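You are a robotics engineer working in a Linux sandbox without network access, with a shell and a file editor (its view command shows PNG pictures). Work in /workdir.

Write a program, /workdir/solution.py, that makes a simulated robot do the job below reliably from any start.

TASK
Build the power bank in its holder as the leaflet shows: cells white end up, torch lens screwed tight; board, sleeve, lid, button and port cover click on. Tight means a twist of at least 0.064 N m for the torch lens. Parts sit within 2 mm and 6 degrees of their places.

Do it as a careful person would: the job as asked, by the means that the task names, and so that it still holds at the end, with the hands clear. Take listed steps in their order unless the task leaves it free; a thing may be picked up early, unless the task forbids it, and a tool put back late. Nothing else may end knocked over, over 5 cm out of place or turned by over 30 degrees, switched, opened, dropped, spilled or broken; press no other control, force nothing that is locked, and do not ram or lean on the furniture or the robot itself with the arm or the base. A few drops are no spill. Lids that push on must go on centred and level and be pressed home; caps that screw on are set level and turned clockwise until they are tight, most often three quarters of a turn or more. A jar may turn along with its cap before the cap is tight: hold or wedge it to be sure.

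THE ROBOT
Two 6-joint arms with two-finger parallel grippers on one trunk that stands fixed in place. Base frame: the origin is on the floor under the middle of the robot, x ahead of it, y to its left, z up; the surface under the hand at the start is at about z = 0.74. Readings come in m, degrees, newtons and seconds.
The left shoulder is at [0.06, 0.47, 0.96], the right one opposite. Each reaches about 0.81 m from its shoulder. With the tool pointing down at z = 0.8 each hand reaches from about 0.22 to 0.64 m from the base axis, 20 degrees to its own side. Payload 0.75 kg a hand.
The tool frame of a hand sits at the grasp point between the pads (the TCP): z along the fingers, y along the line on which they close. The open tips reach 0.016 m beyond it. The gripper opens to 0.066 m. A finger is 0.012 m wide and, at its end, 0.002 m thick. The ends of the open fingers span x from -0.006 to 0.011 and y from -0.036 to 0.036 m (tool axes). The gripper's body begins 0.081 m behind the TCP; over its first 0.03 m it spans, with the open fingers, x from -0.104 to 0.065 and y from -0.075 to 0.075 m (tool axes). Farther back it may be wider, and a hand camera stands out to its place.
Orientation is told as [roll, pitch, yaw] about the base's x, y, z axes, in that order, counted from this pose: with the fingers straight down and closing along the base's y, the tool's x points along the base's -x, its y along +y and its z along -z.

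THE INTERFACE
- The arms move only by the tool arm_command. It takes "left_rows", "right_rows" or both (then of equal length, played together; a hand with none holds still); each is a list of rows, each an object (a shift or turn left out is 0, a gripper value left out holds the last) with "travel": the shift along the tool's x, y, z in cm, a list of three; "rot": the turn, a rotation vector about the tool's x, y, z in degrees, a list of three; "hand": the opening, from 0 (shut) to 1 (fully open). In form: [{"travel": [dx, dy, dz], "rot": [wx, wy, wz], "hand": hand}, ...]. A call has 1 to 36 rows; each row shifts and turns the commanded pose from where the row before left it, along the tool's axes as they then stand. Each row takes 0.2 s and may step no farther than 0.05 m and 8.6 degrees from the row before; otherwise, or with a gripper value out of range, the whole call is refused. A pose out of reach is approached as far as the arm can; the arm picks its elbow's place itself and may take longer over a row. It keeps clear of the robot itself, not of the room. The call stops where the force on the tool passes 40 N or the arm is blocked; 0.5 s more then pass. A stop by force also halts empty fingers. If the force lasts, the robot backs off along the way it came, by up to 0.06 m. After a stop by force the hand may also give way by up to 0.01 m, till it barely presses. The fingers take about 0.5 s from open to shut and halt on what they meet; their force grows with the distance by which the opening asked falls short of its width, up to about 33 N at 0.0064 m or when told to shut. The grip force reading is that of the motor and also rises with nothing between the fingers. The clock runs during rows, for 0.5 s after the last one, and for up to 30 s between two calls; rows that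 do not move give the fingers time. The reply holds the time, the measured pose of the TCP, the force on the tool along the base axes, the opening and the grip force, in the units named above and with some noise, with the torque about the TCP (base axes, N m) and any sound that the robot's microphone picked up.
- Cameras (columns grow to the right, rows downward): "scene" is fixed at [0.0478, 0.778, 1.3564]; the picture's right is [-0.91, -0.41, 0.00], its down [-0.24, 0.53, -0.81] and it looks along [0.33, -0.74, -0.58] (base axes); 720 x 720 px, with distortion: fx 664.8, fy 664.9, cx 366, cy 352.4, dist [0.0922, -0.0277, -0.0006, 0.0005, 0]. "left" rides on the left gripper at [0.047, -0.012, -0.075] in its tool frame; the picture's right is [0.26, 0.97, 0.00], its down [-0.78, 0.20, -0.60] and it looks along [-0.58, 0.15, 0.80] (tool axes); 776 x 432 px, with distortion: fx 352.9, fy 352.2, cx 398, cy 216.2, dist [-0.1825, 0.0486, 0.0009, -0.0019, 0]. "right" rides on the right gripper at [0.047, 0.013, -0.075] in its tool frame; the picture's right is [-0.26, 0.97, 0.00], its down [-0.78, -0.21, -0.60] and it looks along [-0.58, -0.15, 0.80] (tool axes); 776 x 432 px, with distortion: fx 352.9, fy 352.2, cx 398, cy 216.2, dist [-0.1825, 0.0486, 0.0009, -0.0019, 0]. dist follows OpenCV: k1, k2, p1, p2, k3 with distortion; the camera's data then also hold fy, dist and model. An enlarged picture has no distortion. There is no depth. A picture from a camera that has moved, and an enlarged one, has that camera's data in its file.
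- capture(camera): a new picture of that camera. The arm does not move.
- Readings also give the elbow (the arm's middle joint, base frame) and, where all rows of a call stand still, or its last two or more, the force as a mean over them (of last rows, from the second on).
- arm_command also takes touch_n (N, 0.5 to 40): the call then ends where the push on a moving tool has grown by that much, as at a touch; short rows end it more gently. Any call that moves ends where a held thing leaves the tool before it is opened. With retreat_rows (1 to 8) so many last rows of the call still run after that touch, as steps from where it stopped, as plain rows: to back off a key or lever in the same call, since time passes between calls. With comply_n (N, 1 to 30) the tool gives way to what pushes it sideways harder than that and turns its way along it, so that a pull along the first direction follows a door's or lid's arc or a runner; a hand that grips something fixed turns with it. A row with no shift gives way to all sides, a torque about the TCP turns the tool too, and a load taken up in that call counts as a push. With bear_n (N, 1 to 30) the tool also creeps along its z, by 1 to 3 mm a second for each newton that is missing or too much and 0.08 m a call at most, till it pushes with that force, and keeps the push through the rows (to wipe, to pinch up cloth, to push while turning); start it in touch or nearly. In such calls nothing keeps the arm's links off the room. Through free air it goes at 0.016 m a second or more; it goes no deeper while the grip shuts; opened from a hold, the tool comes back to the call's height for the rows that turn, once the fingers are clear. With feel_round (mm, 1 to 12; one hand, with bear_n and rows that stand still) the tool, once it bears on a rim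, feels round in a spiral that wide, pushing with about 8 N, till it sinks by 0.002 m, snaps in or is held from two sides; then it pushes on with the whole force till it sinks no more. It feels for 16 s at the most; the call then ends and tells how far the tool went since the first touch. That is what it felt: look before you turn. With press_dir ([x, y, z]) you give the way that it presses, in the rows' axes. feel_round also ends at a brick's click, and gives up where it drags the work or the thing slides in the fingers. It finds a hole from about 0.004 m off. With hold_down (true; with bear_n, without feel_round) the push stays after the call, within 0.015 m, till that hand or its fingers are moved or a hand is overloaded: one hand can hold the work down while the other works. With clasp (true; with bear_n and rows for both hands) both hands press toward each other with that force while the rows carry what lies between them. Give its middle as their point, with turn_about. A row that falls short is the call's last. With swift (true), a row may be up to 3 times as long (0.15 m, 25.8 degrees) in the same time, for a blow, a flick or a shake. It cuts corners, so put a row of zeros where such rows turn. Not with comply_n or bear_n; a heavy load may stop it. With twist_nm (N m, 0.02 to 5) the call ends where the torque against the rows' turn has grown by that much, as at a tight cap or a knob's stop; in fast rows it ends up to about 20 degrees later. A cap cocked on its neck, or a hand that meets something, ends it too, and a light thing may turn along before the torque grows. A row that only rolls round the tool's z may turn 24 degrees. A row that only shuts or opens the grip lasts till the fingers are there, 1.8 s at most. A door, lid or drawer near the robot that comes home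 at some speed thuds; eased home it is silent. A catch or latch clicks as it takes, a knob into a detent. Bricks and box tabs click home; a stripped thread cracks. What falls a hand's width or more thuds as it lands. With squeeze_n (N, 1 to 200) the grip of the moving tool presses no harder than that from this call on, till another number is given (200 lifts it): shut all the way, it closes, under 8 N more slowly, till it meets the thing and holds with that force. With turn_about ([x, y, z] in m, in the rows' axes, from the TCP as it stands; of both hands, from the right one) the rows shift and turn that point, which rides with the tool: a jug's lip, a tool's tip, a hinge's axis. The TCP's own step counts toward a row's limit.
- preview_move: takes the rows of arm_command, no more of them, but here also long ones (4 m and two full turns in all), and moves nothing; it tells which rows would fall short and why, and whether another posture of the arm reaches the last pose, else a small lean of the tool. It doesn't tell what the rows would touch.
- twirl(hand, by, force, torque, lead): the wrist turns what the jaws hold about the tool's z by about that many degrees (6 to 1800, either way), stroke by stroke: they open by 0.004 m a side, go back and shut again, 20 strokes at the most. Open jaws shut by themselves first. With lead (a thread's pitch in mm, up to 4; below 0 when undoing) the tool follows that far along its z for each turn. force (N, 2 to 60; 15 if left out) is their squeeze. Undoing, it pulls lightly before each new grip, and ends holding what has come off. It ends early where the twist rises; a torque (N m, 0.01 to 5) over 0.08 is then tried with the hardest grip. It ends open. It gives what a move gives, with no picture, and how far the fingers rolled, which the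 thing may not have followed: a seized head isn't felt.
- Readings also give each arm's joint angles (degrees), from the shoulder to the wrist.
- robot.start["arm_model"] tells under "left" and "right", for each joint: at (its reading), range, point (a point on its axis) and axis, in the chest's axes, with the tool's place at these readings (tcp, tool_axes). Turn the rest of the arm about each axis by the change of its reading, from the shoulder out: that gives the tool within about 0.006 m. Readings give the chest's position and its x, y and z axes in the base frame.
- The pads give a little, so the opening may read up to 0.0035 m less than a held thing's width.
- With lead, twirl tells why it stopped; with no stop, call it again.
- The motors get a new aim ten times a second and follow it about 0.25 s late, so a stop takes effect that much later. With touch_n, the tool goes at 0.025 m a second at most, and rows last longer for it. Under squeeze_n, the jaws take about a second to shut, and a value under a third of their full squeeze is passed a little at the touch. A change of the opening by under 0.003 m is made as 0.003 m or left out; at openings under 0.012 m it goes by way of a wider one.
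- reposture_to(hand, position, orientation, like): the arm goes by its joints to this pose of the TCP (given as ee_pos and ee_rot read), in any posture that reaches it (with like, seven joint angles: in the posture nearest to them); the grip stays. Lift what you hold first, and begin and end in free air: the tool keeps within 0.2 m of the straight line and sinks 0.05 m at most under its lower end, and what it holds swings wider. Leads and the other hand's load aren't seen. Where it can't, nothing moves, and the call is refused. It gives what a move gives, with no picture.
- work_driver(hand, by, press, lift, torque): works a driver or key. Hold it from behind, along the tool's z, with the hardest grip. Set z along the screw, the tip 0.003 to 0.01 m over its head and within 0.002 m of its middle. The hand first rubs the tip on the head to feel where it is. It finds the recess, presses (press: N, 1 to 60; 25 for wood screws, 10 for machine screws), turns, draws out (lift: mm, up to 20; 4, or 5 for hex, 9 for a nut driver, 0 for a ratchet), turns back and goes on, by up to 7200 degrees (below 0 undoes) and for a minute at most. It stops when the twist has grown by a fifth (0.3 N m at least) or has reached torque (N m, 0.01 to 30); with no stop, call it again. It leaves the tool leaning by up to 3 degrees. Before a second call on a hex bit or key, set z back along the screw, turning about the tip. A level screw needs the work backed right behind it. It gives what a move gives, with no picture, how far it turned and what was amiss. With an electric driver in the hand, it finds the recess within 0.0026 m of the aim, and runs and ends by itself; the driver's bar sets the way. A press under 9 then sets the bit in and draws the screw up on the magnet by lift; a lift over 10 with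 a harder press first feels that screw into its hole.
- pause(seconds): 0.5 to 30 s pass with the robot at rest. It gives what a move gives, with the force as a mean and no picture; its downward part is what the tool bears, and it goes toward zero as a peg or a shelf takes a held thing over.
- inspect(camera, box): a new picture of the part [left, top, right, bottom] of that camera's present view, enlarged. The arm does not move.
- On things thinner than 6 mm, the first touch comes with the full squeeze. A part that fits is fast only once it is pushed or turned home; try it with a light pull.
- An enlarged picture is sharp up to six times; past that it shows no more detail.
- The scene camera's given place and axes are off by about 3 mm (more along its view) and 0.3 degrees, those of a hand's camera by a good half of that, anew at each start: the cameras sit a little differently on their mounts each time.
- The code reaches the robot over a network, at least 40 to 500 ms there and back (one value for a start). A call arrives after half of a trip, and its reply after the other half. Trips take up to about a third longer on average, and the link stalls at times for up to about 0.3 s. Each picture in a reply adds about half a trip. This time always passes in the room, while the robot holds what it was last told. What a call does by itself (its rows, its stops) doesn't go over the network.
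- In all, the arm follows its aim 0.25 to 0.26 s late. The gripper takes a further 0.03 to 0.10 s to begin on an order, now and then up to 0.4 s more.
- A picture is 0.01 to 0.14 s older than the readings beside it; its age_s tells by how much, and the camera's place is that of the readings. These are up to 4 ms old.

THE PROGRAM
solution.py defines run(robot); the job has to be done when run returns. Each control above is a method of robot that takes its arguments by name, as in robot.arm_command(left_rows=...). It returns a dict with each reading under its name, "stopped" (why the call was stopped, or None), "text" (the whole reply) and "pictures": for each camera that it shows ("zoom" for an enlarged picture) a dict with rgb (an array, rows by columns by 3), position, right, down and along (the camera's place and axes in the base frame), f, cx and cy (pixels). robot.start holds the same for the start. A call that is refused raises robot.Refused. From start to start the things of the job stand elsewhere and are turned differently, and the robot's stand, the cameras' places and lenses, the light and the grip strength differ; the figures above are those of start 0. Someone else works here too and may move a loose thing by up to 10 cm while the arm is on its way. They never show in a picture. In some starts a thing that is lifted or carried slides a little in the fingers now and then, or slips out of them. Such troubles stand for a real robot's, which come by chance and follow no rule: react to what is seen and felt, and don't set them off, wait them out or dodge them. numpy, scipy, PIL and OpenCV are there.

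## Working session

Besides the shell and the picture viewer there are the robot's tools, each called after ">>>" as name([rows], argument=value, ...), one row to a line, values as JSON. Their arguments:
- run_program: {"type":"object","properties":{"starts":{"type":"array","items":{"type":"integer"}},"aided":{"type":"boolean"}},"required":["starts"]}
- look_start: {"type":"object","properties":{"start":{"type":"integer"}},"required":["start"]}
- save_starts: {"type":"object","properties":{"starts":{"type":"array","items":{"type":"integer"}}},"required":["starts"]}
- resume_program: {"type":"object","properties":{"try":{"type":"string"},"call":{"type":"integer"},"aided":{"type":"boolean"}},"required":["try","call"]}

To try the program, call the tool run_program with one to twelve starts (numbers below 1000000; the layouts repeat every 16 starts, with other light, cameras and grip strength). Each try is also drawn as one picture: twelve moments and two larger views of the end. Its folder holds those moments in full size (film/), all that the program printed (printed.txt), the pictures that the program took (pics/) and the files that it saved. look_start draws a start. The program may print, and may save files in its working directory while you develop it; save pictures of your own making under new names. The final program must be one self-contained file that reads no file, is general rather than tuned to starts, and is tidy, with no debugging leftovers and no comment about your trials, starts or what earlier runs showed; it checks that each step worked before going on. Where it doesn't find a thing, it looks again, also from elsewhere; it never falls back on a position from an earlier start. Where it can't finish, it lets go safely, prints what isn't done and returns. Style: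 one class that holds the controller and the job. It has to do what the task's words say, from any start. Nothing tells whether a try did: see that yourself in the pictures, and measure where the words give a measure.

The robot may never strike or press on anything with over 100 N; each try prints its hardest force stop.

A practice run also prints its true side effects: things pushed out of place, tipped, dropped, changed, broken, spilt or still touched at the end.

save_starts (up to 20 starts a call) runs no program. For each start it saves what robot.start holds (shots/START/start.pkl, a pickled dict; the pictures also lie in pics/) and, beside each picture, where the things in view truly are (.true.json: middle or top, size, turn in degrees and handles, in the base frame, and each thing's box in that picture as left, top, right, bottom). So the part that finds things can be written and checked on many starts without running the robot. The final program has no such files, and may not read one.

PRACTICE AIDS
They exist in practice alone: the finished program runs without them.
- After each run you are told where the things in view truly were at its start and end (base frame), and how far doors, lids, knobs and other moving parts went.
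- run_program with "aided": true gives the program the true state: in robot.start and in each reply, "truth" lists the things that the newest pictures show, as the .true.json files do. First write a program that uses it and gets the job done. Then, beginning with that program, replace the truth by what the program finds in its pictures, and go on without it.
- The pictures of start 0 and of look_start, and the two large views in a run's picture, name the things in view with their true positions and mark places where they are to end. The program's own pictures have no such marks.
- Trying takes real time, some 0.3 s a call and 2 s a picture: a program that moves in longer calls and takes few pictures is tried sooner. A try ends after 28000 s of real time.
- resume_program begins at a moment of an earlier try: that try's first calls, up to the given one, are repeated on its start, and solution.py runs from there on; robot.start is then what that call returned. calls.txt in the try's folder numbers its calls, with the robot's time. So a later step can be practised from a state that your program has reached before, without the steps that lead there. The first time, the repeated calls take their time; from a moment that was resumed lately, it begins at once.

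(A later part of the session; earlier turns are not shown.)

```bash
cd /workdir; cat src/d_parts.py src/e_find.py
```

```text
# ---------------------------------------------------------------- the parts

def grip_site(width, tip, low, top, slides=(0,), at=(0, 0), turn=0.0, cost=0.0, room=9, precise=True):
    """Where a part can be held, in mm and degrees.

    tip is the fingertips' height, low the lowest that a leaning tip may come, top that of the faces held, slides are shifts
    along them, room is how much wider the fingers open, and a site that isn't precise serves only to fetch the part.
    """
    return Record(width=width * MM, tip=tip * MM, low=low * MM, top=top * MM, slides=np.array(slides) * MM,
                  at=np.array(at) * MM, turn=turn * DEG, cost=cost, room=room * MM, precise=precise)


ROUND = 24
LONG = (0, -15, 15, -30, 30, -42, 42)
KINDS = {
    "holder": Record(size=(160, 91, 17.5), turns=2, sites=[]),
    "rack": Record(size=(184, 76, 17), turns=2, sites=[]),
    "blue": Record(size=(106, 43, 2), turns=2, sites=[grip_site(43, -0.8, -4, 1.3, LONG)]),
    "deep": Record(size=(107, 44, 24), turns=2, sites=[grip_site(44, 14, 10, 24, LONG)]),
    "cell": Record(size=(18, 18, 65), turns=ROUND, sites=[grip_site(18, 55, 46, 65)]),
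    "shallow": Record(size=(107, 44, 11), turns=2, sites=[grip_site(44, 4, 1.5, 11, LONG)]),
    "red": Record(size=(100, 38, 10), turns=2, sites=[
        grip_site(11.5, 4.5, 3, 10, (0, -5, 5)), grip_site(23.5, 4.5, 3, 10, turn=90, cost=0.5)]),
    "board": Record(size=(96, 38, 14), turns=1, sites=[
        grip_site(38, 2.5, 1.2, 5.7, LONG), grip_site(20, 8, 6.8, 14, at=(35, 0), turn=90, cost=5, room=7, precise=False),
        *[grip_site(14, 7, 6.3, 10, at=(-38, 0), turn=turn, cost=7, precise=False) for turn in (30, 60, 90, 120, 150)]]),
    "sleeve": Record(size=(114, 51, 82), turns=2, sites=[
        grip_site(51.3, 70, 61, 82, LONG), grip_site(1.6, 70, 61, 82, (0, -10, 10), (56.2, 0), 90, 6, 14, False)]),
    "lid": Record(size=(114, 51, 22), turns=1, sites=[grip_site(51.3, 9, 6, 16, LONG)]),
    "lens": Record(size=(27, 27, 12), turns=ROUND, sites=[grip_site(27, 4.5, 2, 12)]),
    "button": Record(size=(13, 13, 9), turns=ROUND, sites=[grip_site(12.8, 4.5, 3.5, 9)]),
    "cover": Record(size=(28, 20, 8), turns=2, sites=[grip_site(20.2, 4.5, 4, 8.3), grip_site(28, 4.5, 4, 8.3, turn=90, cost=0.3)]),
}
LEANS = np.arange(-48, 49, 8) * DEG
FINGER_FACE = np.array([(x * (TIP_HALF_WIDTH + 0.29 * back), 0, -back) for x in np.linspace(-1, 1, 21) for back in np.arange(0, 0.02, 0.0005)])


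@cache
def grips_of(kind):
    """The ways to hold a part: the tool's pose in the part's axes, the middle and width of what is held, and a cost."""
    grips = []
    for site in KINDS[kind].sites:
        for side in (0, np.pi) if KINDS[kind].turns == 1 or site.at.any() else (0,):
            for lean in LEANS:
                R = rot_z(site.turn + side) @ DOWN @ rot_y(lean)
                face = FINGER_FACE @ R.T + max(site.tip, site.low + TIP_HALF_WIDTH * abs(np.sin(lean))) * UP
                touching = face[face[:, 2] < site.top].mean(0)
                for slide in site.slides:
                    middle = np.r_[site.at + slide * rot_z(site.turn)[:2, 0], touching[2]]
                    tip = middle - touching + face[:, 2].min() * UP + TIP_HALF_WIDTH * abs(np.sin(lean)) * UP
                    grips.append(Record(pose=pose(R, tip - R @ TIP_MIDDLE), width=site.width, opening=site.width + site.room,
                                        lean=lean, middle=middle, precise=site.precise,
                                        cost=site.cost + (abs(lean - 5 * DEG) / (24 * DEG)) ** 2 + (slide / 0.025) ** 2))
    return grips


@cache
def holds_of(kind):
    """The tool's poses for each grip, by the part's symmetries."""
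    return np.array([[turn @ grip.pose for turn in symmetries(kind)] for grip in grips_of(kind)])


def symmetries(kind):
    return [flat_pose(0, 0, 0, 2 * np.pi * k / KINDS[kind].turns) for k in range(KINDS[kind].turns)]


def hull_points(kind):
    length, width, height = KINDS[kind].size
    if KINDS[kind].turns == ROUND:
        ring = circles(width, count=8)[0]
    else:
        ring = oblong(length, width, -0.8, step=13)[0]
    return np.vstack([raised(ring, z) for z in np.linspace(0, height, 2 + int(height // 25))]) * MM


def fixtures_round(holder):
    """The leaflet that leans behind the holder and the wall behind that, as solids."""
    facing = flat_pose(*holder[:3, 3], wrap(yaw_of(holder) + np.pi / 2, np.pi))
    leaflet = Record(kind="solid", normals=np.array([rot_y(30 * DEG) @ (-1, 0, 0), (0, 1, 0), (0, -1, 0), UP]),
                     offsets=np.array([-0.114 * np.cos(30 * DEG), 0.218, 0.218, 0.27]))
    wall = Record(kind="solid", normals=np.array([[-1.0, 0, 0]]), offsets=np.array([-0.31]))
    return placed_solids(Record(shape=[leaflet, wall], pose=facing))


def recipe(slack, rims=(), touch=None, leave=0.0, force=0, button=None):
    """How a part is set in its place, by heights above that place in mm.

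    slack is how well it has to be lined up (mm level, mm up, degrees of tilt and of turn), rims are where it has to find
    an opening, touch is where it is set down and centred, leave is where it is let go, and force snaps it home.
    """
    return Record(slack=slack, rims=[rim * MM for rim in rims], touch=None if touch is None else touch * MM, leave=leave * MM,
                  top=max(*rims, touch or 0, leave) * MM, force=force, button=None if button is None else np.array(button) * MM)


RECIPES = {
    "table": recipe((3, 2, 1.5, 4), touch=0),
    "blue": recipe((0.4, 1.5, 0.8, 0.3), leave=13),
    "deep": recipe((0.35, 1, 0.6, 0.25), rims=[7]),
    "cell": recipe((0.5, 1.2, 1, 10), rims=[23.5], leave=12),
    "shallow": recipe((0.45, 1, 0.6, 0.3), rims=[7.5], leave=-2),
    "red": recipe((0.5, 1, 0.8, 0.5), touch=1),
    "board": recipe((0.4, 1, 0.8, 0.5), touch=3, force=28, button=(4, 0, 10)),
    "sleeve": recipe((0.4, 1.2, 0.6, 0.4), rims=[67, 22], touch=5, force=28),
    "lid": recipe((0.4, 1, 0.6, 0.3), touch=4, force=28, button=(5, 0, 16)),
    "lens": recipe((0.4, 1, 1, 10), touch=5),
    "cover": recipe((0.35, 1, 1, 1), touch=5, leave=3, force=28, button=(0, 0, 8.3)),
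    "button": recipe((0.35, 1, 1, 10), touch=4, leave=2.5, force=28, button=(0, 0, 9)),
}

# The leaflet's steps: each part, what it is set on, and where on that (mm).
STEPS = ([("blue", "holder", (0, 0, 9)), ("deep", "holder", (0, 0, 10.2))]
         + [("cell", "deep", (x, y, 0.5)) for x, y in sorted(hole_places(), key=lambda p: (-p[1], -p[0]))]
         + [("shallow", "deep", (0, 0, 57.2)), ("red", "shallow", (0, 0, 9)), ("board", "red", (0, 0, 5.7)),
            ("sleeve", "holder", (0, 0, 12)), ("lid", "sleeve", (0, 0, 76)),
            ("lens", "lid", (-38, 0, 16)), ("cover", "lid", (35, 0, 10.8)), ("button", "lid", (-12, 0, 12))])


# ---------------------------------------------------------------- finding things by colour

TABLE = 0.74
PLAN_STEP = 0.002
PLAN = np.stack(np.meshgrid(np.arange(0.12, 0.86, PLAN_STEP), np.arange(-0.64, 0.64, PLAN_STEP), indexing="ij"), -1)

# Log brightness, red over green and green over blue, against the table's wood, with their tolerances.
COLOURS = {
    "wood": ((-0.1, 0.0, 0.0), (0.3, 0.055, 0.075)),
    "blue": ((-0.3, -0.53, -0.78), (0.35, 0.12, 0.14)),
    "red": ((-0.3, 0.73, -0.25), (0.4, 0.2, 0.16)),
    "orange": ((-0.4, 0.36, 0.35), (0.7, 0.14, 0.22)),
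    "green": ((-0.5, -0.82, -0.08), (0.45, 0.2, 0.12)),
    "white": ((0.55, -0.24, -0.35), (0.2, 0.08, 0.08)),
    "pale": ((0.25, -0.23, -0.31), (0.25, 0.07, 0.08)),
    "grey": ((0.0, -0.28, -0.45), (0.25, 0.07, 0.09)),
    "navy": ((-1.1, -0.42, -0.65), (0.5, 0.17, 0.17)),
    "black": ((-1.1, -0.25, -0.41), (0.4, 0.1, 0.11)),
}


def wood_colour(views):
    """The log colour of the table, which fills most of the upper part of these pictures."""
    level = np.log(np.vstack([view.rgb[:140:3, ::3].reshape(-1, 3) for view in views]) + 8.0)
    wood = np.log([158, 125, 84])
    for width in (0.2, 0.1, 0.06):
        hue = np.diff(level - wood, axis=1)
        near = (np.abs(hue) < width).all(1) & (np.abs((level - wood).mean(1)) < 0.6)
        if near.any():
            wood = np.median(level[near], axis=0)
    return wood


def colour_match(view, colour):
    """For each pixel that the fingers leave free, how well it has the colour (0 to 1)."""
    if view.tones is None:
        coarse = np.stack(np.meshgrid(np.arange(2, view.size[0], 4.0), np.arange(2, view.size[1], 4.0)), -1)
        hidden = blocked(to_rays(view, coarse).reshape(-1, 3), np.zeros(3), view.screens).reshape(coarse.shape[:2])
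        level = np.log(cv2.GaussianBlur(view.rgb.astype(np.float32), (0, 0), 0.7) + 8) - view.wood
        tones = np.dstack([level.mean(-1), -np.diff(level, axis=-1)])
        tones[cv2.resize(hidden.astype(np.uint8), tuple(map(int, view.size))) > 0] = 2
        view.tones = np.clip(np.round(tones * 64) + 128, 0, 255).astype(np.uint8)
    centre, tolerance = COLOURS[colour]
    table = ((((np.arange(256)[:, None] - 128) / 64 - centre) / tolerance) ** 2).astype(np.float32)
    distance = cv2.transform(cv2.LUT(view.tones, table[None]), np.ones((1, 3), np.float32))
    return 1 / (1 + (distance / 5) ** 2)


def from_above(view, colour, height):
    """The colour's match over the plan of the table, for what lies at a height above it."""
    coarse = PLAN[1::5, 1::5] + PLAN_STEP
    pixels = project(view, np.dstack([coarse, np.full(coarse.shape[:2], TABLE + height)])).astype(np.float32)
    pixels = cv2.resize(pixels, (5 * pixels.shape[1], 5 * pixels.shape[0]))[:PLAN.shape[0], :PLAN.shape[1]]
    return cv2.remap(colour_match(view, colour), pixels, None, cv2.INTER_LINEAR, borderMode=cv2.BORDER_CONSTANT, borderValue=0)


def stencil(length, width, yaw, sign):
    """Weights over the plan's grid that count for an oblong (a disc where both sizes are equal) and against its surroundings."""
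    radius = int(np.hypot(length + 12, width + 12) * MM / PLAN_STEP / 2) + 1
    steps = np.arange(-radius, radius + 1) * PLAN_STEP / MM
    xy = np.stack(np.meshgrid(steps, steps, indexing="ij"), -1) @ rot_z(yaw)[:2, :2]
    outside = np.linalg.norm(xy, axis=-1) - length / 2 if length == width else (np.abs(xy) - (length / 2, width / 2)).max(-1)

    def within(distance):
        return np.clip(0.5 - distance * MM / PLAN_STEP, 0, 1)

    body = within(outside) - sign.hollow * within(outside + 4)
    against = [within(outside - 6) - within(outside)]
    if sign.dots:
        against.append(within(np.linalg.norm(xy[:, :, None] - hole_places(), axis=-1).min(-1) - sign.dots / 2))
        body -= against[-1]
    return (body / body.sum() - sum(0.6 * part / part.sum() for part in against)).astype(np.float32)


def patches(view, sign, most):
    """The places and turns at which a picture best shows a sign."""
    layers = [from_above(view, colour, height * MM) for colour, height, _, _ in sign.patches]
    rows, columns = np.nonzero(layers[0] > 0.5)
    if len(rows) < 5:
        return []
    box = np.s_[max(rows.min() - 40, 0):rows.max() + 40, max(columns.min() - 40, 0):columns.max() + 40]
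    yaws = [0.0] if all(length == width for _, _, length, width in sign.patches) else np.arange(0, np.pi, 10 * DEG)
    scores = np.array([np.mean([cv2.filter2D(layer[box], -1, stencil(length, width, yaw, sign), borderType=cv2.BORDER_CONSTANT)
                                for layer, (_, _, length, width) in zip(layers, sign.patches)], axis=0) for yaw in yaws])
    best, found = scores.max(0), []
    while len(found) < most and best.max() > 0.25:
        at = np.unravel_index(best.argmax(), best.shape)
        found.append(Record(score=best[at], place=PLAN[box][at], yaw=yaws[scores[(slice(None),) + at].argmax()]))
        best[np.linalg.norm(PLAN[box] - found[-1].place, axis=-1) < 0.75 * sign.patches[0][3] * MM] = 0
    return found


def sign(*patches, foot=0.0, rise=1.5, tilt=1.0, hollow=False, dots=0, posture=None):
    """How a thing shows from above: (colour, height, length, width) of its patches, and how it may stand, in mm and degrees."""
    return Record(patches=patches, hollow=hollow, dots=dots, posture=pose(None, (0, 0, foot * MM)) if posture is None else posture,
                  spread=spread_of((30, 30, rise), (tilt, tilt, 8)))


SIGNS = {
    "deep": [sign(("orange", 24, 107, 44), ("orange", 0, 107, 44))],
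    "blue": [sign(("blue", 12, 106, 43), foot=11, rise=5)],
    "red": [sign(("red", 12, 100, 38), foot=11, rise=5)],
    "holder": [sign(("black", 14, 111, 48), rise=0.1, tilt=0.1)],
    "shallow": [sign(("white", 10, 107, 44), dots=10)],
    "rack": [sign(("pale", 17, 184, 76), rise=0.3, tilt=0.3)],
    "sleeve": [sign(("navy", 79, 114, 51), ("navy", 4, 114, 51), hollow=True)],
    "lid": [sign(("black", 13, 114, 51))],
    "board": [sign(("green", 9, 96, 38), foot=3, rise=4, tilt=3)],
    "cell": [sign(("white", 67, 14, 14), ("green", 45, 18, 18), ("green", 28, 18, 18), foot=2, rise=2.5, tilt=0.7)],
    "lens": [sign(("white", 12, 22, 22))],
    "button": [sign(("red", 7, 13, 13))],
    "cover": [sign(("grey", 8, 28, 20))],
}
```

```bash
cd /workdir; cat src/f_main.py
```

```text
# ---------------------------------------------------------------- the builder

SPARE = 0.005
STIFFNESS = np.array([100, 290, 200, 40, 135, 10])
SHOULDER = np.eye(6)[1]
MOST_TRIM = np.r_[[0.004] * 3, [0.7 * DEG] * 3]
LEVEL = np.array([1, 1, 0, 0, 0, 1])
SUNK = 0.0017

# An arm's errors are its joints' offsets and twists of its base, its hand and its camera's mount.
JOINTS, BASE, DRIFT, MOUNT = (slice(6 * k, 6 * k + 6) for k in range(4))
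ARM_SPREADS = (np.eye(6) * (2 * DEG) ** 2, spread_of(3, 0.4), spread_of(0.35, 0.06), spread_of((2, 2, 3), 0.25))
PICTURE_SPREAD = spread_of(0.1, 0.1)
NUDGES = (spread_of(2, 2), spread_of((7, 7, 4), (4, 4, 7)))
SLIPS = (spread_of((3, 1, 3), (3, 5, 3)), spread_of((8, 1, 8), (3, 14, 3)))
MOST_THINGS = 28
RELAY_COST = 7
LEAST_MERIT = 0.3
SURVEY = ((0.3, (0.25, 0.34, 0.43, 0.52, 0.61, 0.70)), (0.06, (0.66, 0.55, 0.45, 0.35, 0.25)))
CLEAR_SIGHT = 22 * DEG


def reach_cost(spare):
    return np.where(spare < SPARE, np.inf, (np.maximum(0.04 - spare, 0) / 0.025) ** 2 + (np.maximum(0.012 - spare, 0) / 0.004) ** 2)


def looseness(shoulder, q):
    """How far each joint droops under the arm's weight, and how far its friction holds it back."""
    T = forward(shoulder, q)[0]
    reach = np.linalg.norm((wrist_of(T) + 0.07 * T[:3, 2] - shoulder)[:2])
    return np.array([0, 2.2 * reach, 0.45, 0, 0, 0]) * DEG, np.array([0.07, 1.65 * reach, 0.25, 0.1, 0.12, 0.1]) * DEG


def slack_scale(slack):
    return np.r_[np.array(slack)[[0, 0, 1]] * MM, np.array(slack)[[2, 2, 3]] * DEG]


class Builder:
    """Keeps a map of the bench and of the arms' own errors, and builds the power bank by it."""

    def __init__(self, robot):
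        self.robot, self.reply = robot, robot.start
        self.things = []
        self.watched = []
        self.snapped = False
        self.fixtures = []
        self.bare = np.zeros(PLAN.shape[:2], bool)
        self.spread = np.zeros((48 + 6 * MOST_THINGS,) * 2)
        chest = pose(np.array(self.reply["chest axes"]).T, self.reply["chest position"])
        self.arms = []
        for k, name in enumerate(HANDS):
            read = read_pose(self.reply, name)
            self.arms.append(Record(
                name=name, shoulder=apply(chest, self.reply["arm_model"][name]["point"][1]), aim=read, looked_from=read,
                mount=inverse(read) @ camera_pose(self.reply["pictures"][name]), looks=0, error=np.zeros(24),
                slot=np.arange(24 * k, 24 * k + 24), trim=np.zeros(6), misses=0, wood=None, held=None, grip=None))
            for part, spread in zip((JOINTS, BASE, DRIFT, MOUNT), ARM_SPREADS):
                self.forget(self.arms[k].slot[part], spread)

    # ------------------------------------------------------------ the map

    def forget(self, slot, spread):
        self.spread[slot, :] = self.spread[:, slot] = 0
        self.spread[np.ix_(slot, slot)] = spread

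    def loosen(self, thing, spread):
        self.spread[np.ix_(thing.slot, thing.slot)] += spread

    def add_thing(self, kind, where, spread):
        first = min(set(range(48, len(self.spread), 6)) - {thing.slot[0] for thing in self.things})
        thing = Record(kind=kind, shape=SHAPES[kind], pose=where, slot=np.arange(first, first + 6), in_hand=None,
                       built=False, seen=None)
        self.things.append(thing)
        self.forget(thing.slot, spread)
        return thing

    def remove(self, thing):
        self.things = [other for other in self.things if other is not thing]

    def all_of(self, kind):
        return [thing for thing in self.things if thing.kind == kind]

    def reading(self, arm):
        return read_pose(self.reply, arm.name)

    def base_error(self, arm):
        return nudged(pose(None, arm.shoulder), arm.error[BASE]) @ pose(None, -arm.shoulder)

    def tool(self, arm, read=None):
        """Where the tool truly is at a reading, by default the latest."""
        q = joints_for(arm.shoulder, self.reading(arm) if read is None else read) + arm.error[JOINTS]
        return nudged(self.base_error(arm) @ forward(arm.shoulder, q)[0], arm.error[DRIFT])

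    def joints_at(self, arm, T):
        """The joint readings at which the tool truly is at T."""
        return joints_for(arm.shoulder, inverse(self.base_error(arm)) @ nudged(T, -arm.error[DRIFT])) - arm.error[JOINTS]

    def spare(self, arm, T):
        """The reach that is left with the tool truly at T."""
        read = forward(arm.shoulder, self.joints_at(arm, T))[0]
        return min(spare_reach(arm.shoulder, wrist_of(read)), spare_reach(arm.shoulder, wrist_of(T)) + 0.005)

    def in_reach(self, arm, T):
        """T, drawn in toward the shoulder as far as need be."""
        T = drawn_in(arm.shoulder, T)
        return drawn_in(arm.shoulder, T, SPARE + spare_reach(arm.shoulder, wrist_of(T)) - self.spare(arm, T))

    def solids(self, leave_out=(), near=None, within=0.0):
        return [solid for thing in self.things if not any(thing is other for other in leave_out)
                and (near is None or np.linalg.norm((thing.pose[:3, 3] - near)[:2]) < within + KINDS[thing.kind].size[0] * MM / 2)
                for solid in placed_solids(thing)]

    def place_view(self, view):
        arm = view.arm
        view.tool = self.tool(arm, view.read)
        view.pose = view.tool @ nudged(arm.mount, arm.error[MOUNT])
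        if arm.held:
            arm.held.pose = view.tool @ arm.held.in_hand

    def relative_motion(self, view, thing):
        """How a thing moves against a camera with each number of the map."""
        arm, at, A = view.arm, thing.pose[:3, 3], np.zeros((6, len(self.spread)))
        A[:, arm.slot[MOUNT]] = -lever(view.pose[:3, 3], at) @ turned_axes(view.tool)
        if thing is arm.held:
            A[:, thing.slot] = turned_axes(view.tool)
        else:
            A[:, thing.slot] = np.eye(6)
            A[:, arm.slot[JOINTS]] = -jacobian(arm.shoulder, joints_for(arm.shoulder, view.read) + arm.error[JOINTS], at)
            A[:, arm.slot[BASE]] = -lever(arm.shoulder, at)
            A[:, arm.slot[DRIFT]] = -lever(view.tool[:3, 3], at)
        return A

    def learn(self, found):
        """Carries what a picture showed about one thing over to the whole map."""
        gain = self.spread @ found.motion.T @ np.linalg.inv(found.before)
        self.spread -= gain @ (found.before - found.spread) @ gain.T
        self.spread = (self.spread + self.spread.T) / 2
        change = gain @ found.twist
        for arm in self.arms:
            arm.error += change[arm.slot]
        for thing in self.things:
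            if thing.in_hand is None:
                thing.pose = nudged(thing.pose, change[thing.slot])
            else:
                thing.in_hand = nudged(thing.in_hand, change[thing.slot])

    def examine(self, view, thing, search=None, doubt=np.zeros((6, 6))):
        """Fits a thing to a picture near where the map has it, searching as widely as the map is unsure."""
        A = self.relative_motion(view, thing)
        spread = A @ self.spread @ A.T + A[:, thing.slot] @ doubt @ A[:, thing.slot].T + PICTURE_SPREAD
        middle = (view.pose[:3, 3] + thing.pose[:3, 3]) / 2
        others = self.solids([thing], middle, np.linalg.norm((middle - thing.pose[:3, 3])[:2]) + 0.06)
        found = max((fit(view, Record(shape=thing.shape, pose=guess), others, thing.pose, spread)
                     for guess in rough_fits(view, thing, others, spread if search is None else search)),
                    key=lambda f: f.share * f.count ** 0.2 * np.exp(-0.01 * f.surprise))
        found.motion, found.before, found.doubt = A, spread, doubt
        width = np.sqrt(np.trace(spread[:3, :3])) if search is None else 0
        if width > WIDE_SEARCH:
            found.good = found.share > (0.9 if width > 2.5 * WIDE_SEARCH else 0.8) and found.count > max(20, 0.5 * found.whole)
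        else:
            found.good = found.share > 0.55 and found.count * found.share >= 10
        found.good &= found.surprise < 60
        return found

    def match(self, view, thing, watched=False):
        """Looks for a thing near where the map has it, farther off if it is watched, and learns from it if it is there."""
        if not in_picture(view, project(view, apply(thing.pose, hull_points(thing.kind)))).any():
            return None
        found = self.examine(view, thing)
        for doubt in SLIPS if thing is view.arm.held else NUDGES:
            if (found.good and found.surprise < 18 and found.share > 0.85 * watched) or not (found.good or watched):
                break
            again = self.examine(view, thing, doubt=doubt)
            if again.good and (not found.good or found.surprise >= 18 or again.share > found.share + 0.08):
                found = again
        if found.good:
            self.loosen(thing, found.doubt)
            self.learn(found)
            self.place_view(view)
        return found

    def turn_to(self, view):
        """Makes a picture the one that the map learns from; the hand's drift differs from place to place."""
        arm = view.arm
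        way = difference(view.read, arm.looked_from)
        kept, drift = np.exp(-0.05 - np.linalg.norm(way[:3]) / 0.15 - np.linalg.norm(way[3:])), arm.slot[DRIFT]
        arm.looked_from = view.read
        arm.error[DRIFT] *= kept
        self.spread[drift, :] *= kept
        self.spread[:, drift] *= kept
        self.spread[np.ix_(drift, drift)] += (1 - kept ** 2) * ARM_SPREADS[2]
        self.place_view(view)

    def picture(self, arm):
        picture = self.robot.capture(camera=arm.name)["pictures"][arm.name]
        arm.looks += 1
        arm.mount = nudged(arm.mount, difference(inverse(self.reading(arm)) @ camera_pose(picture), arm.mount) / arm.looks)
        view = make_view(picture, finger_screens(self.reply[arm.name + "_width"], nudged(arm.mount, arm.error[MOUNT])))
        view.arm, view.read, view.wood = arm, camera_pose(picture) @ inverse(arm.mount), arm.wood
        self.turn_to(view)
        return view

    def look(self, arm):
        """Takes a picture and brings the map into line with it."""
        view = self.picture(arm)
        if arm.held:
            self.loosen(arm.held, spread_of((1, 0.3, 1.5), (0.5, 2, 0.5)))
        for thing in sorted(self.things, key=lambda t: -KINDS[t.kind].size[0] / np.linalg.norm(t.pose[:3, 3] - view.pose[:3, 3])):
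            thing.seen = self.match(view, thing, any(thing is other for other in self.watched))
        if arm.wood is not None:
            self.chart(view)
        return view

    # ------------------------------------------------------------ finding

    def sightings(self, view, kind):
        """The things of a kind that a picture shows and the map hasn't."""
        self.place_view(view)
        sightings = []
        for sign in SIGNS[kind]:
            for patch in patches(view, sign, {"cell": 12, "rack": 8}.get(kind, 3)):
                for flip in (0, np.pi) if KINDS[kind].turns == 1 else (0,):
                    guess = flat_pose(*patch.place, TABLE, patch.yaw + flip) @ sign.posture
                    if self.taken(kind, guess):
                        continue
                    thing = self.add_thing(kind, guess, sign.spread)
                    found = self.examine(view, thing, spread_of((4, 4, 0.1), (0.1, 0.1, 1 if KINDS[kind].turns == ROUND else 4)))
                    self.remove(thing)
                    merit = found.share ** 2 * found.count / (found.count + 0.3 * found.whole) * (0.5 + 0.6 * patch.score)
                    if found.share > 0.7 and found.surprise < 20 and found.count > max(25, 0.45 * found.whole):
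                        sightings.append(Record(view=view, place=inverse(view.pose) @ found.pose, sign=sign, merit=merit))
        return sightings

    def taken(self, kind, where):
        middle = apply(where, (0, 0, KINDS[kind].size[2] * MM / 2))
        return clearance(middle[None], self.fixtures) < 0 or any(thing.in_hand is None and (thing.kind, kind) != ("rack", "cell")
                   and (np.abs(apply(inverse(thing.pose), middle)[:2]) < np.array(KINDS[thing.kind].size[:2]) * MM / 2 + 0.003).all()
                   for thing in self.things)

    def discover(self, views, kind):
        """Adds to the map what these pictures show best of a kind, till it has as many as there are."""
        sightings = [sighting for view in views for sighting in self.sightings(view, kind)]
        for sighting in sorted(sightings, key=lambda s: -s.merit):
            if sighting.merit > LEAST_MERIT and self.missing(kind):
                self.adopt(kind, sighting, views)

    def adopt(self, kind, sighting, views):
        """Enters a sighting in the map, unless the other pictures speak against it."""
        view, posture = sighting.view, sighting.sign.posture
        self.turn_to(view)
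        level = view.pose @ sighting.place @ inverse(posture)
        where = flat_pose(*level[:2, 3], TABLE, yaw_of(level)) @ posture
        if self.taken(kind, where):
            return
        before = self.spread.copy(), [arm.error.copy() for arm in self.arms], [(thing.pose, thing.in_hand) for thing in self.things]
        thing = self.add_thing(kind, where, sighting.sign.spread)
        found = self.examine(view, thing, spread_of(1, 0.5))
        votes = [found.good]
        if found.good:
            self.learn(found)
            for other in sorted(views, key=lambda v: (v.arm is not view.arm, np.linalg.norm(difference(v.read, view.read))))[1:]:
                self.turn_to(other)
                found = self.match(other, thing)
                if found and found.count > 0.6 * found.whole:
                    votes.append(found.share > 0.6)
        if np.mean(votes) < 0.55:
            self.remove(thing)
            self.spread = before[0]
            for arm, error in zip(self.arms, before[1]):
                arm.error = error
            for other, poses in zip(self.things, before[2]):
                other.pose, other.in_hand = poses
        elif kind == "holder":
            self.fixtures = fixtures_round(thing.pose)

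    def missing(self, kind):
        return (10 if kind == "cell" else 1) - len(self.all_of(kind))

    def view_from(self, arm, eye, target, heading=0.0):
        goal = self.in_reach(arm, self.vantage(arm, eye, target, heading))
        if min(goal[2, 3], self.tool(arm)[2, 3]) > TABLE + 0.2:
            self.slide(arm, goal, 0.03, opening=FULL_OPENING)
        else:
            self.travel(arm, goal, FULL_OPENING)
        return self.look(arm)

    def survey(self, kinds, offset=0.0):
        """Looks over the whole bench with both hands' cameras."""
        views = []
        for arm in self.arms:
            self.make_room(arm)
            side = np.sign(arm.shoulder[1])
            own = [self.view_from(arm, (0.22 + 0.3 * (x - 0.24), side * (y + offset), 1.09), (x + offset, side * (y + offset), TABLE))
                   for y, xs in SURVEY for x in xs]
            arm.wood = wood_colour(own) if arm.wood is None else arm.wood
            for view in own:
                view.wood = arm.wood
            views += own
        for kind in kinds:
            self.discover(views, kind)
        for view in views:
            self.place_view(view)
            self.chart(view)

    def chart(self, view):
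        """Notes where a picture shows the bare table."""
        self.bare |= from_above(view, "wood", 0) > 0.6

    def search(self, kind, near=None):
        """Finds a thing that the map hasn't: round a place first, then all over the bench."""
        count = len(self.all_of(kind))
        if near is not None:
            arm = min(self.arms, key=lambda a: np.linalg.norm(a.shoulder - near))
            self.make_room(arm)
            views = []
            for x, y in ((0, 0), (-0.09, 0.05), (0.09, -0.05)):
                target = (near[0] + x, near[1], TABLE)
                views.append(self.view_from(arm, (0.24 + 0.4 * (target[0] - 0.24), near[1] + y, 1.04), target))
                self.discover(views[-1:], kind)
                if len(self.all_of(kind)) > count:
                    return
        for offset in (0.04, -0.04):
            self.survey([kind], offset)
            if len(self.all_of(kind)) > count:
                return
        raise LookupError(f"the {kind} is nowhere to be seen")

    # ------------------------------------------------------------ moving

    def send(self, arm, aims, opening=None, **options):
        """Commands the arm through poses as it reads them; tells whether it was stopped."""
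        steps = [arm.aim]
        for T in aims:
            steps += between(steps[-1], drawn_in(arm.shoulder, T), 0.045, 8 * DEG)
        for first in range(1, len(steps), 36):
            rows = []
            for T in steps[first:first + 36]:
                step, arm.aim = inverse(arm.aim) @ T, T
                rows.append({"travel": (100 * step[:3, 3]).tolist(), "rot": (rotation_vector(step[:3, :3]) / DEG).tolist()})
            if opening is not None:
                rows[0]["hand"] = float(np.clip(opening / FULL_OPENING, 0, 1))
            self.reply = self.robot.arm_command(**{arm.name + "_rows": rows}, **options)
            self.snapped |= "snap" in self.reply["text"]
            if self.reply["stopped"]:
                arm.aim = self.reading(arm)
                break
        if arm.held:
            arm.held.pose = self.tool(arm) @ arm.held.in_hand
            if opening is None and self.reply[arm.name + "_width"] < arm.grip.width - 0.005:
                raise RuntimeError(f"the {arm.held.kind} left the fingers")
        return bool(self.reply["stopped"])

    def joints(self, arm):
        return joints_for(arm.shoulder, self.reading(arm))

    def aim_for(self, arm, q, drive=0.0):
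        """The command that brings the joints to q, each driven against its friction one way or the other (-1 to 1)."""
        droop, friction = looseness(arm.shoulder, q)
        return nudged(forward(arm.shoulder, q + drive * friction - droop)[0], arm.trim)

    def anchor(self, arm):
        """Sets the arm's command, which some controls leave unknown, to where the arm stands."""
        arm.aim = drawn_in(arm.shoulder, self.aim_for(arm, self.joints(arm)))
        try:
            self.reply = self.robot.reposture_to(hand=arm.name, position=arm.aim[:3, 3].tolist(), orientation=read_angles(arm.aim),
                                                 like=self.reply[arm.name + "_joint angles"])
        except self.robot.Refused:
            arm.aim = self.reading(arm)

    def follow(self, arm, path, opening=None, **options):
        """Moves the tool along true poses, leading each joint by what its friction holds it back."""
        q, drive, aims = self.joints(arm), np.zeros(6), []
        for T in path:
            step = self.joints_at(arm, T) - q
            q = q + step
            drive = np.clip(drive + 8 * step / looseness(arm.shoulder, q)[1], -1, 1)
            aims.append(self.aim_for(arm, q, drive))
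        return self.send(arm, aims + aims[-1:], opening, **options)

    def slide(self, arm, goal, step=0.012, **options):
        return self.follow(arm, between(self.tool(arm), goal, step, 5 * DEG), **options)

    def miss(self, arm, goal, point):
        """The twist from the tool to its goal, told about a point in the tool's axes."""
        return difference(goal @ pose(None, point), self.tool(arm) @ pose(None, point))

    def tap(self, arm, goal, point, depth=0.0, lift=0.005):
        """Comes down on a pose, or so much past it, by the shoulder alone, which repeats far better than a move of all joints."""
        q = self.joints_at(arm, goal)
        rate = jacobian(arm.shoulder, q, apply(goal, point))[2, 1]
        high, low = (q + SHOULDER * height / rate for height in (lift, -depth))
        self.send(arm, [self.aim_for(arm, high, -SHOULDER)] * 2
                  + [self.aim_for(arm, low + share * (high - low), SHOULDER) for share in (1, 0.5, 0, 0)])

    def correct(self, arm, miss, point):
        """Makes later commands at this place allow for a part of a miss; the rest is chance."""
        tool = self.tool(arm)
        arm.misses += 1
        arm.trim = np.clip(arm.trim + max(1 / (arm.misses + 0.8), 0.3) * lever(apply(tool, point), tool[:3, 3]) @ miss, -MOST_TRIM, MOST_TRIM)

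    def steer(self, arm, goal, slack, point=TIP_MIDDLE, tries=6):
        """Brings the tool to its goal in free air, within the slack (mm level, mm up, degrees of tilt and of turn)."""
        for _ in range(tries):
            self.tap(arm, goal, point)
            miss = self.miss(arm, goal, point)
            self.correct(arm, miss, point)
            if np.abs(miss / slack_scale(slack)).max() < 1:
                return True
        return False

    def outline_points(self, arm, opening):
        points = [finger_points(opening), BODY_POINTS]
        if arm.held:
            points.append(apply(arm.held.in_hand, hull_points(arm.held.kind)))
        return np.vstack(points)

    def route(self, arm, goal):
        """A way to the goal that goes up, across above everything, and down."""
        start = self.tool(arm)
        points = self.outline_points(arm, FULL_OPENING)
        solids = self.solids([arm.held]) + self.fixtures
        best = (-np.inf, None)
        for rise in np.arange(0, 0.16, 0.02):
            for pull in (0, 0.05):
                ends = []
                for T in (start, goal):
                    height = max(start[2, 3], goal[2, 3], TABLE + 0.085 - (apply(T, points)[:, 2].min() - T[2, 3])) + rise
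                    ends.append(self.in_reach(arm, shifted(T, (0, 0, height - T[2, 3]))))
                a, b = (joints_for(arm.shoulder, T) for T in ends)
                count = int(max(np.abs(b - a).sum() / (9 * DEG), np.linalg.norm(difference(*ends)[:3]) / 0.03)) + 1
                across = []
                for share in np.linspace(0, 1, count + 1):
                    place = (1 - share) * ends[0][:3, 3] + share * ends[1][:3, 3] - (pull * np.sin(np.pi * share), 0, 0)
                    across.append(self.in_reach(arm, pose(forward(arm.shoulder, a + share * (b - a))[0][:3, :3], place)))
                swept = np.vstack([apply(T, points) for T in across])
                margin = min(clearance(swept, solids), swept[:, 2].min() - TABLE - 0.05)
                if margin > best[0] + 0.002:
                    best = (margin, across)
                if best[0] > 0.02:
                    break
            if best[0] > 0.02:
                break
        across = best[1]
        return between(start, across[0], 0.025, 8 * DEG) + across + across[-1:] + between(across[-1], goal, 0.02, 8 * DEG)

    def travel(self, arm, goal, opening=None):
        arm.trim, arm.misses = np.zeros(6), 0
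        return self.follow(arm, self.route(arm, goal), opening)

    def park(self, arm):
        side = np.sign(arm.shoulder[1])
        rest = pose(rot_z(-side * 30 * DEG) @ DOWN, arm.shoulder + (0.26, -side * 0.06, 0.03))
        if np.linalg.norm(difference(rest, self.tool(arm))[:3]) > 0.03:
            self.travel(arm, rest)

    def make_room(self, arm):
        for other in self.arms:
            if other is not arm:
                self.park(other)

    def set_fingers(self, arm, opening, **options):
        return self.send(arm, [arm.aim] * 3, opening, **options)

    def vantage(self, arm, eye, target, heading):
        """The tool's pose at which the camera sees a target from a place, clear of the fingers."""
        sight = unit(np.subtract(target, eye))
        right = unit(np.cross(rot_z(heading)[:, 0], sight))
        camera = pose(np.c_[right, np.cross(sight, right), sight] @ rot_x(-CLEAR_SIGHT), eye)
        return camera @ inverse(arm.mount)
```

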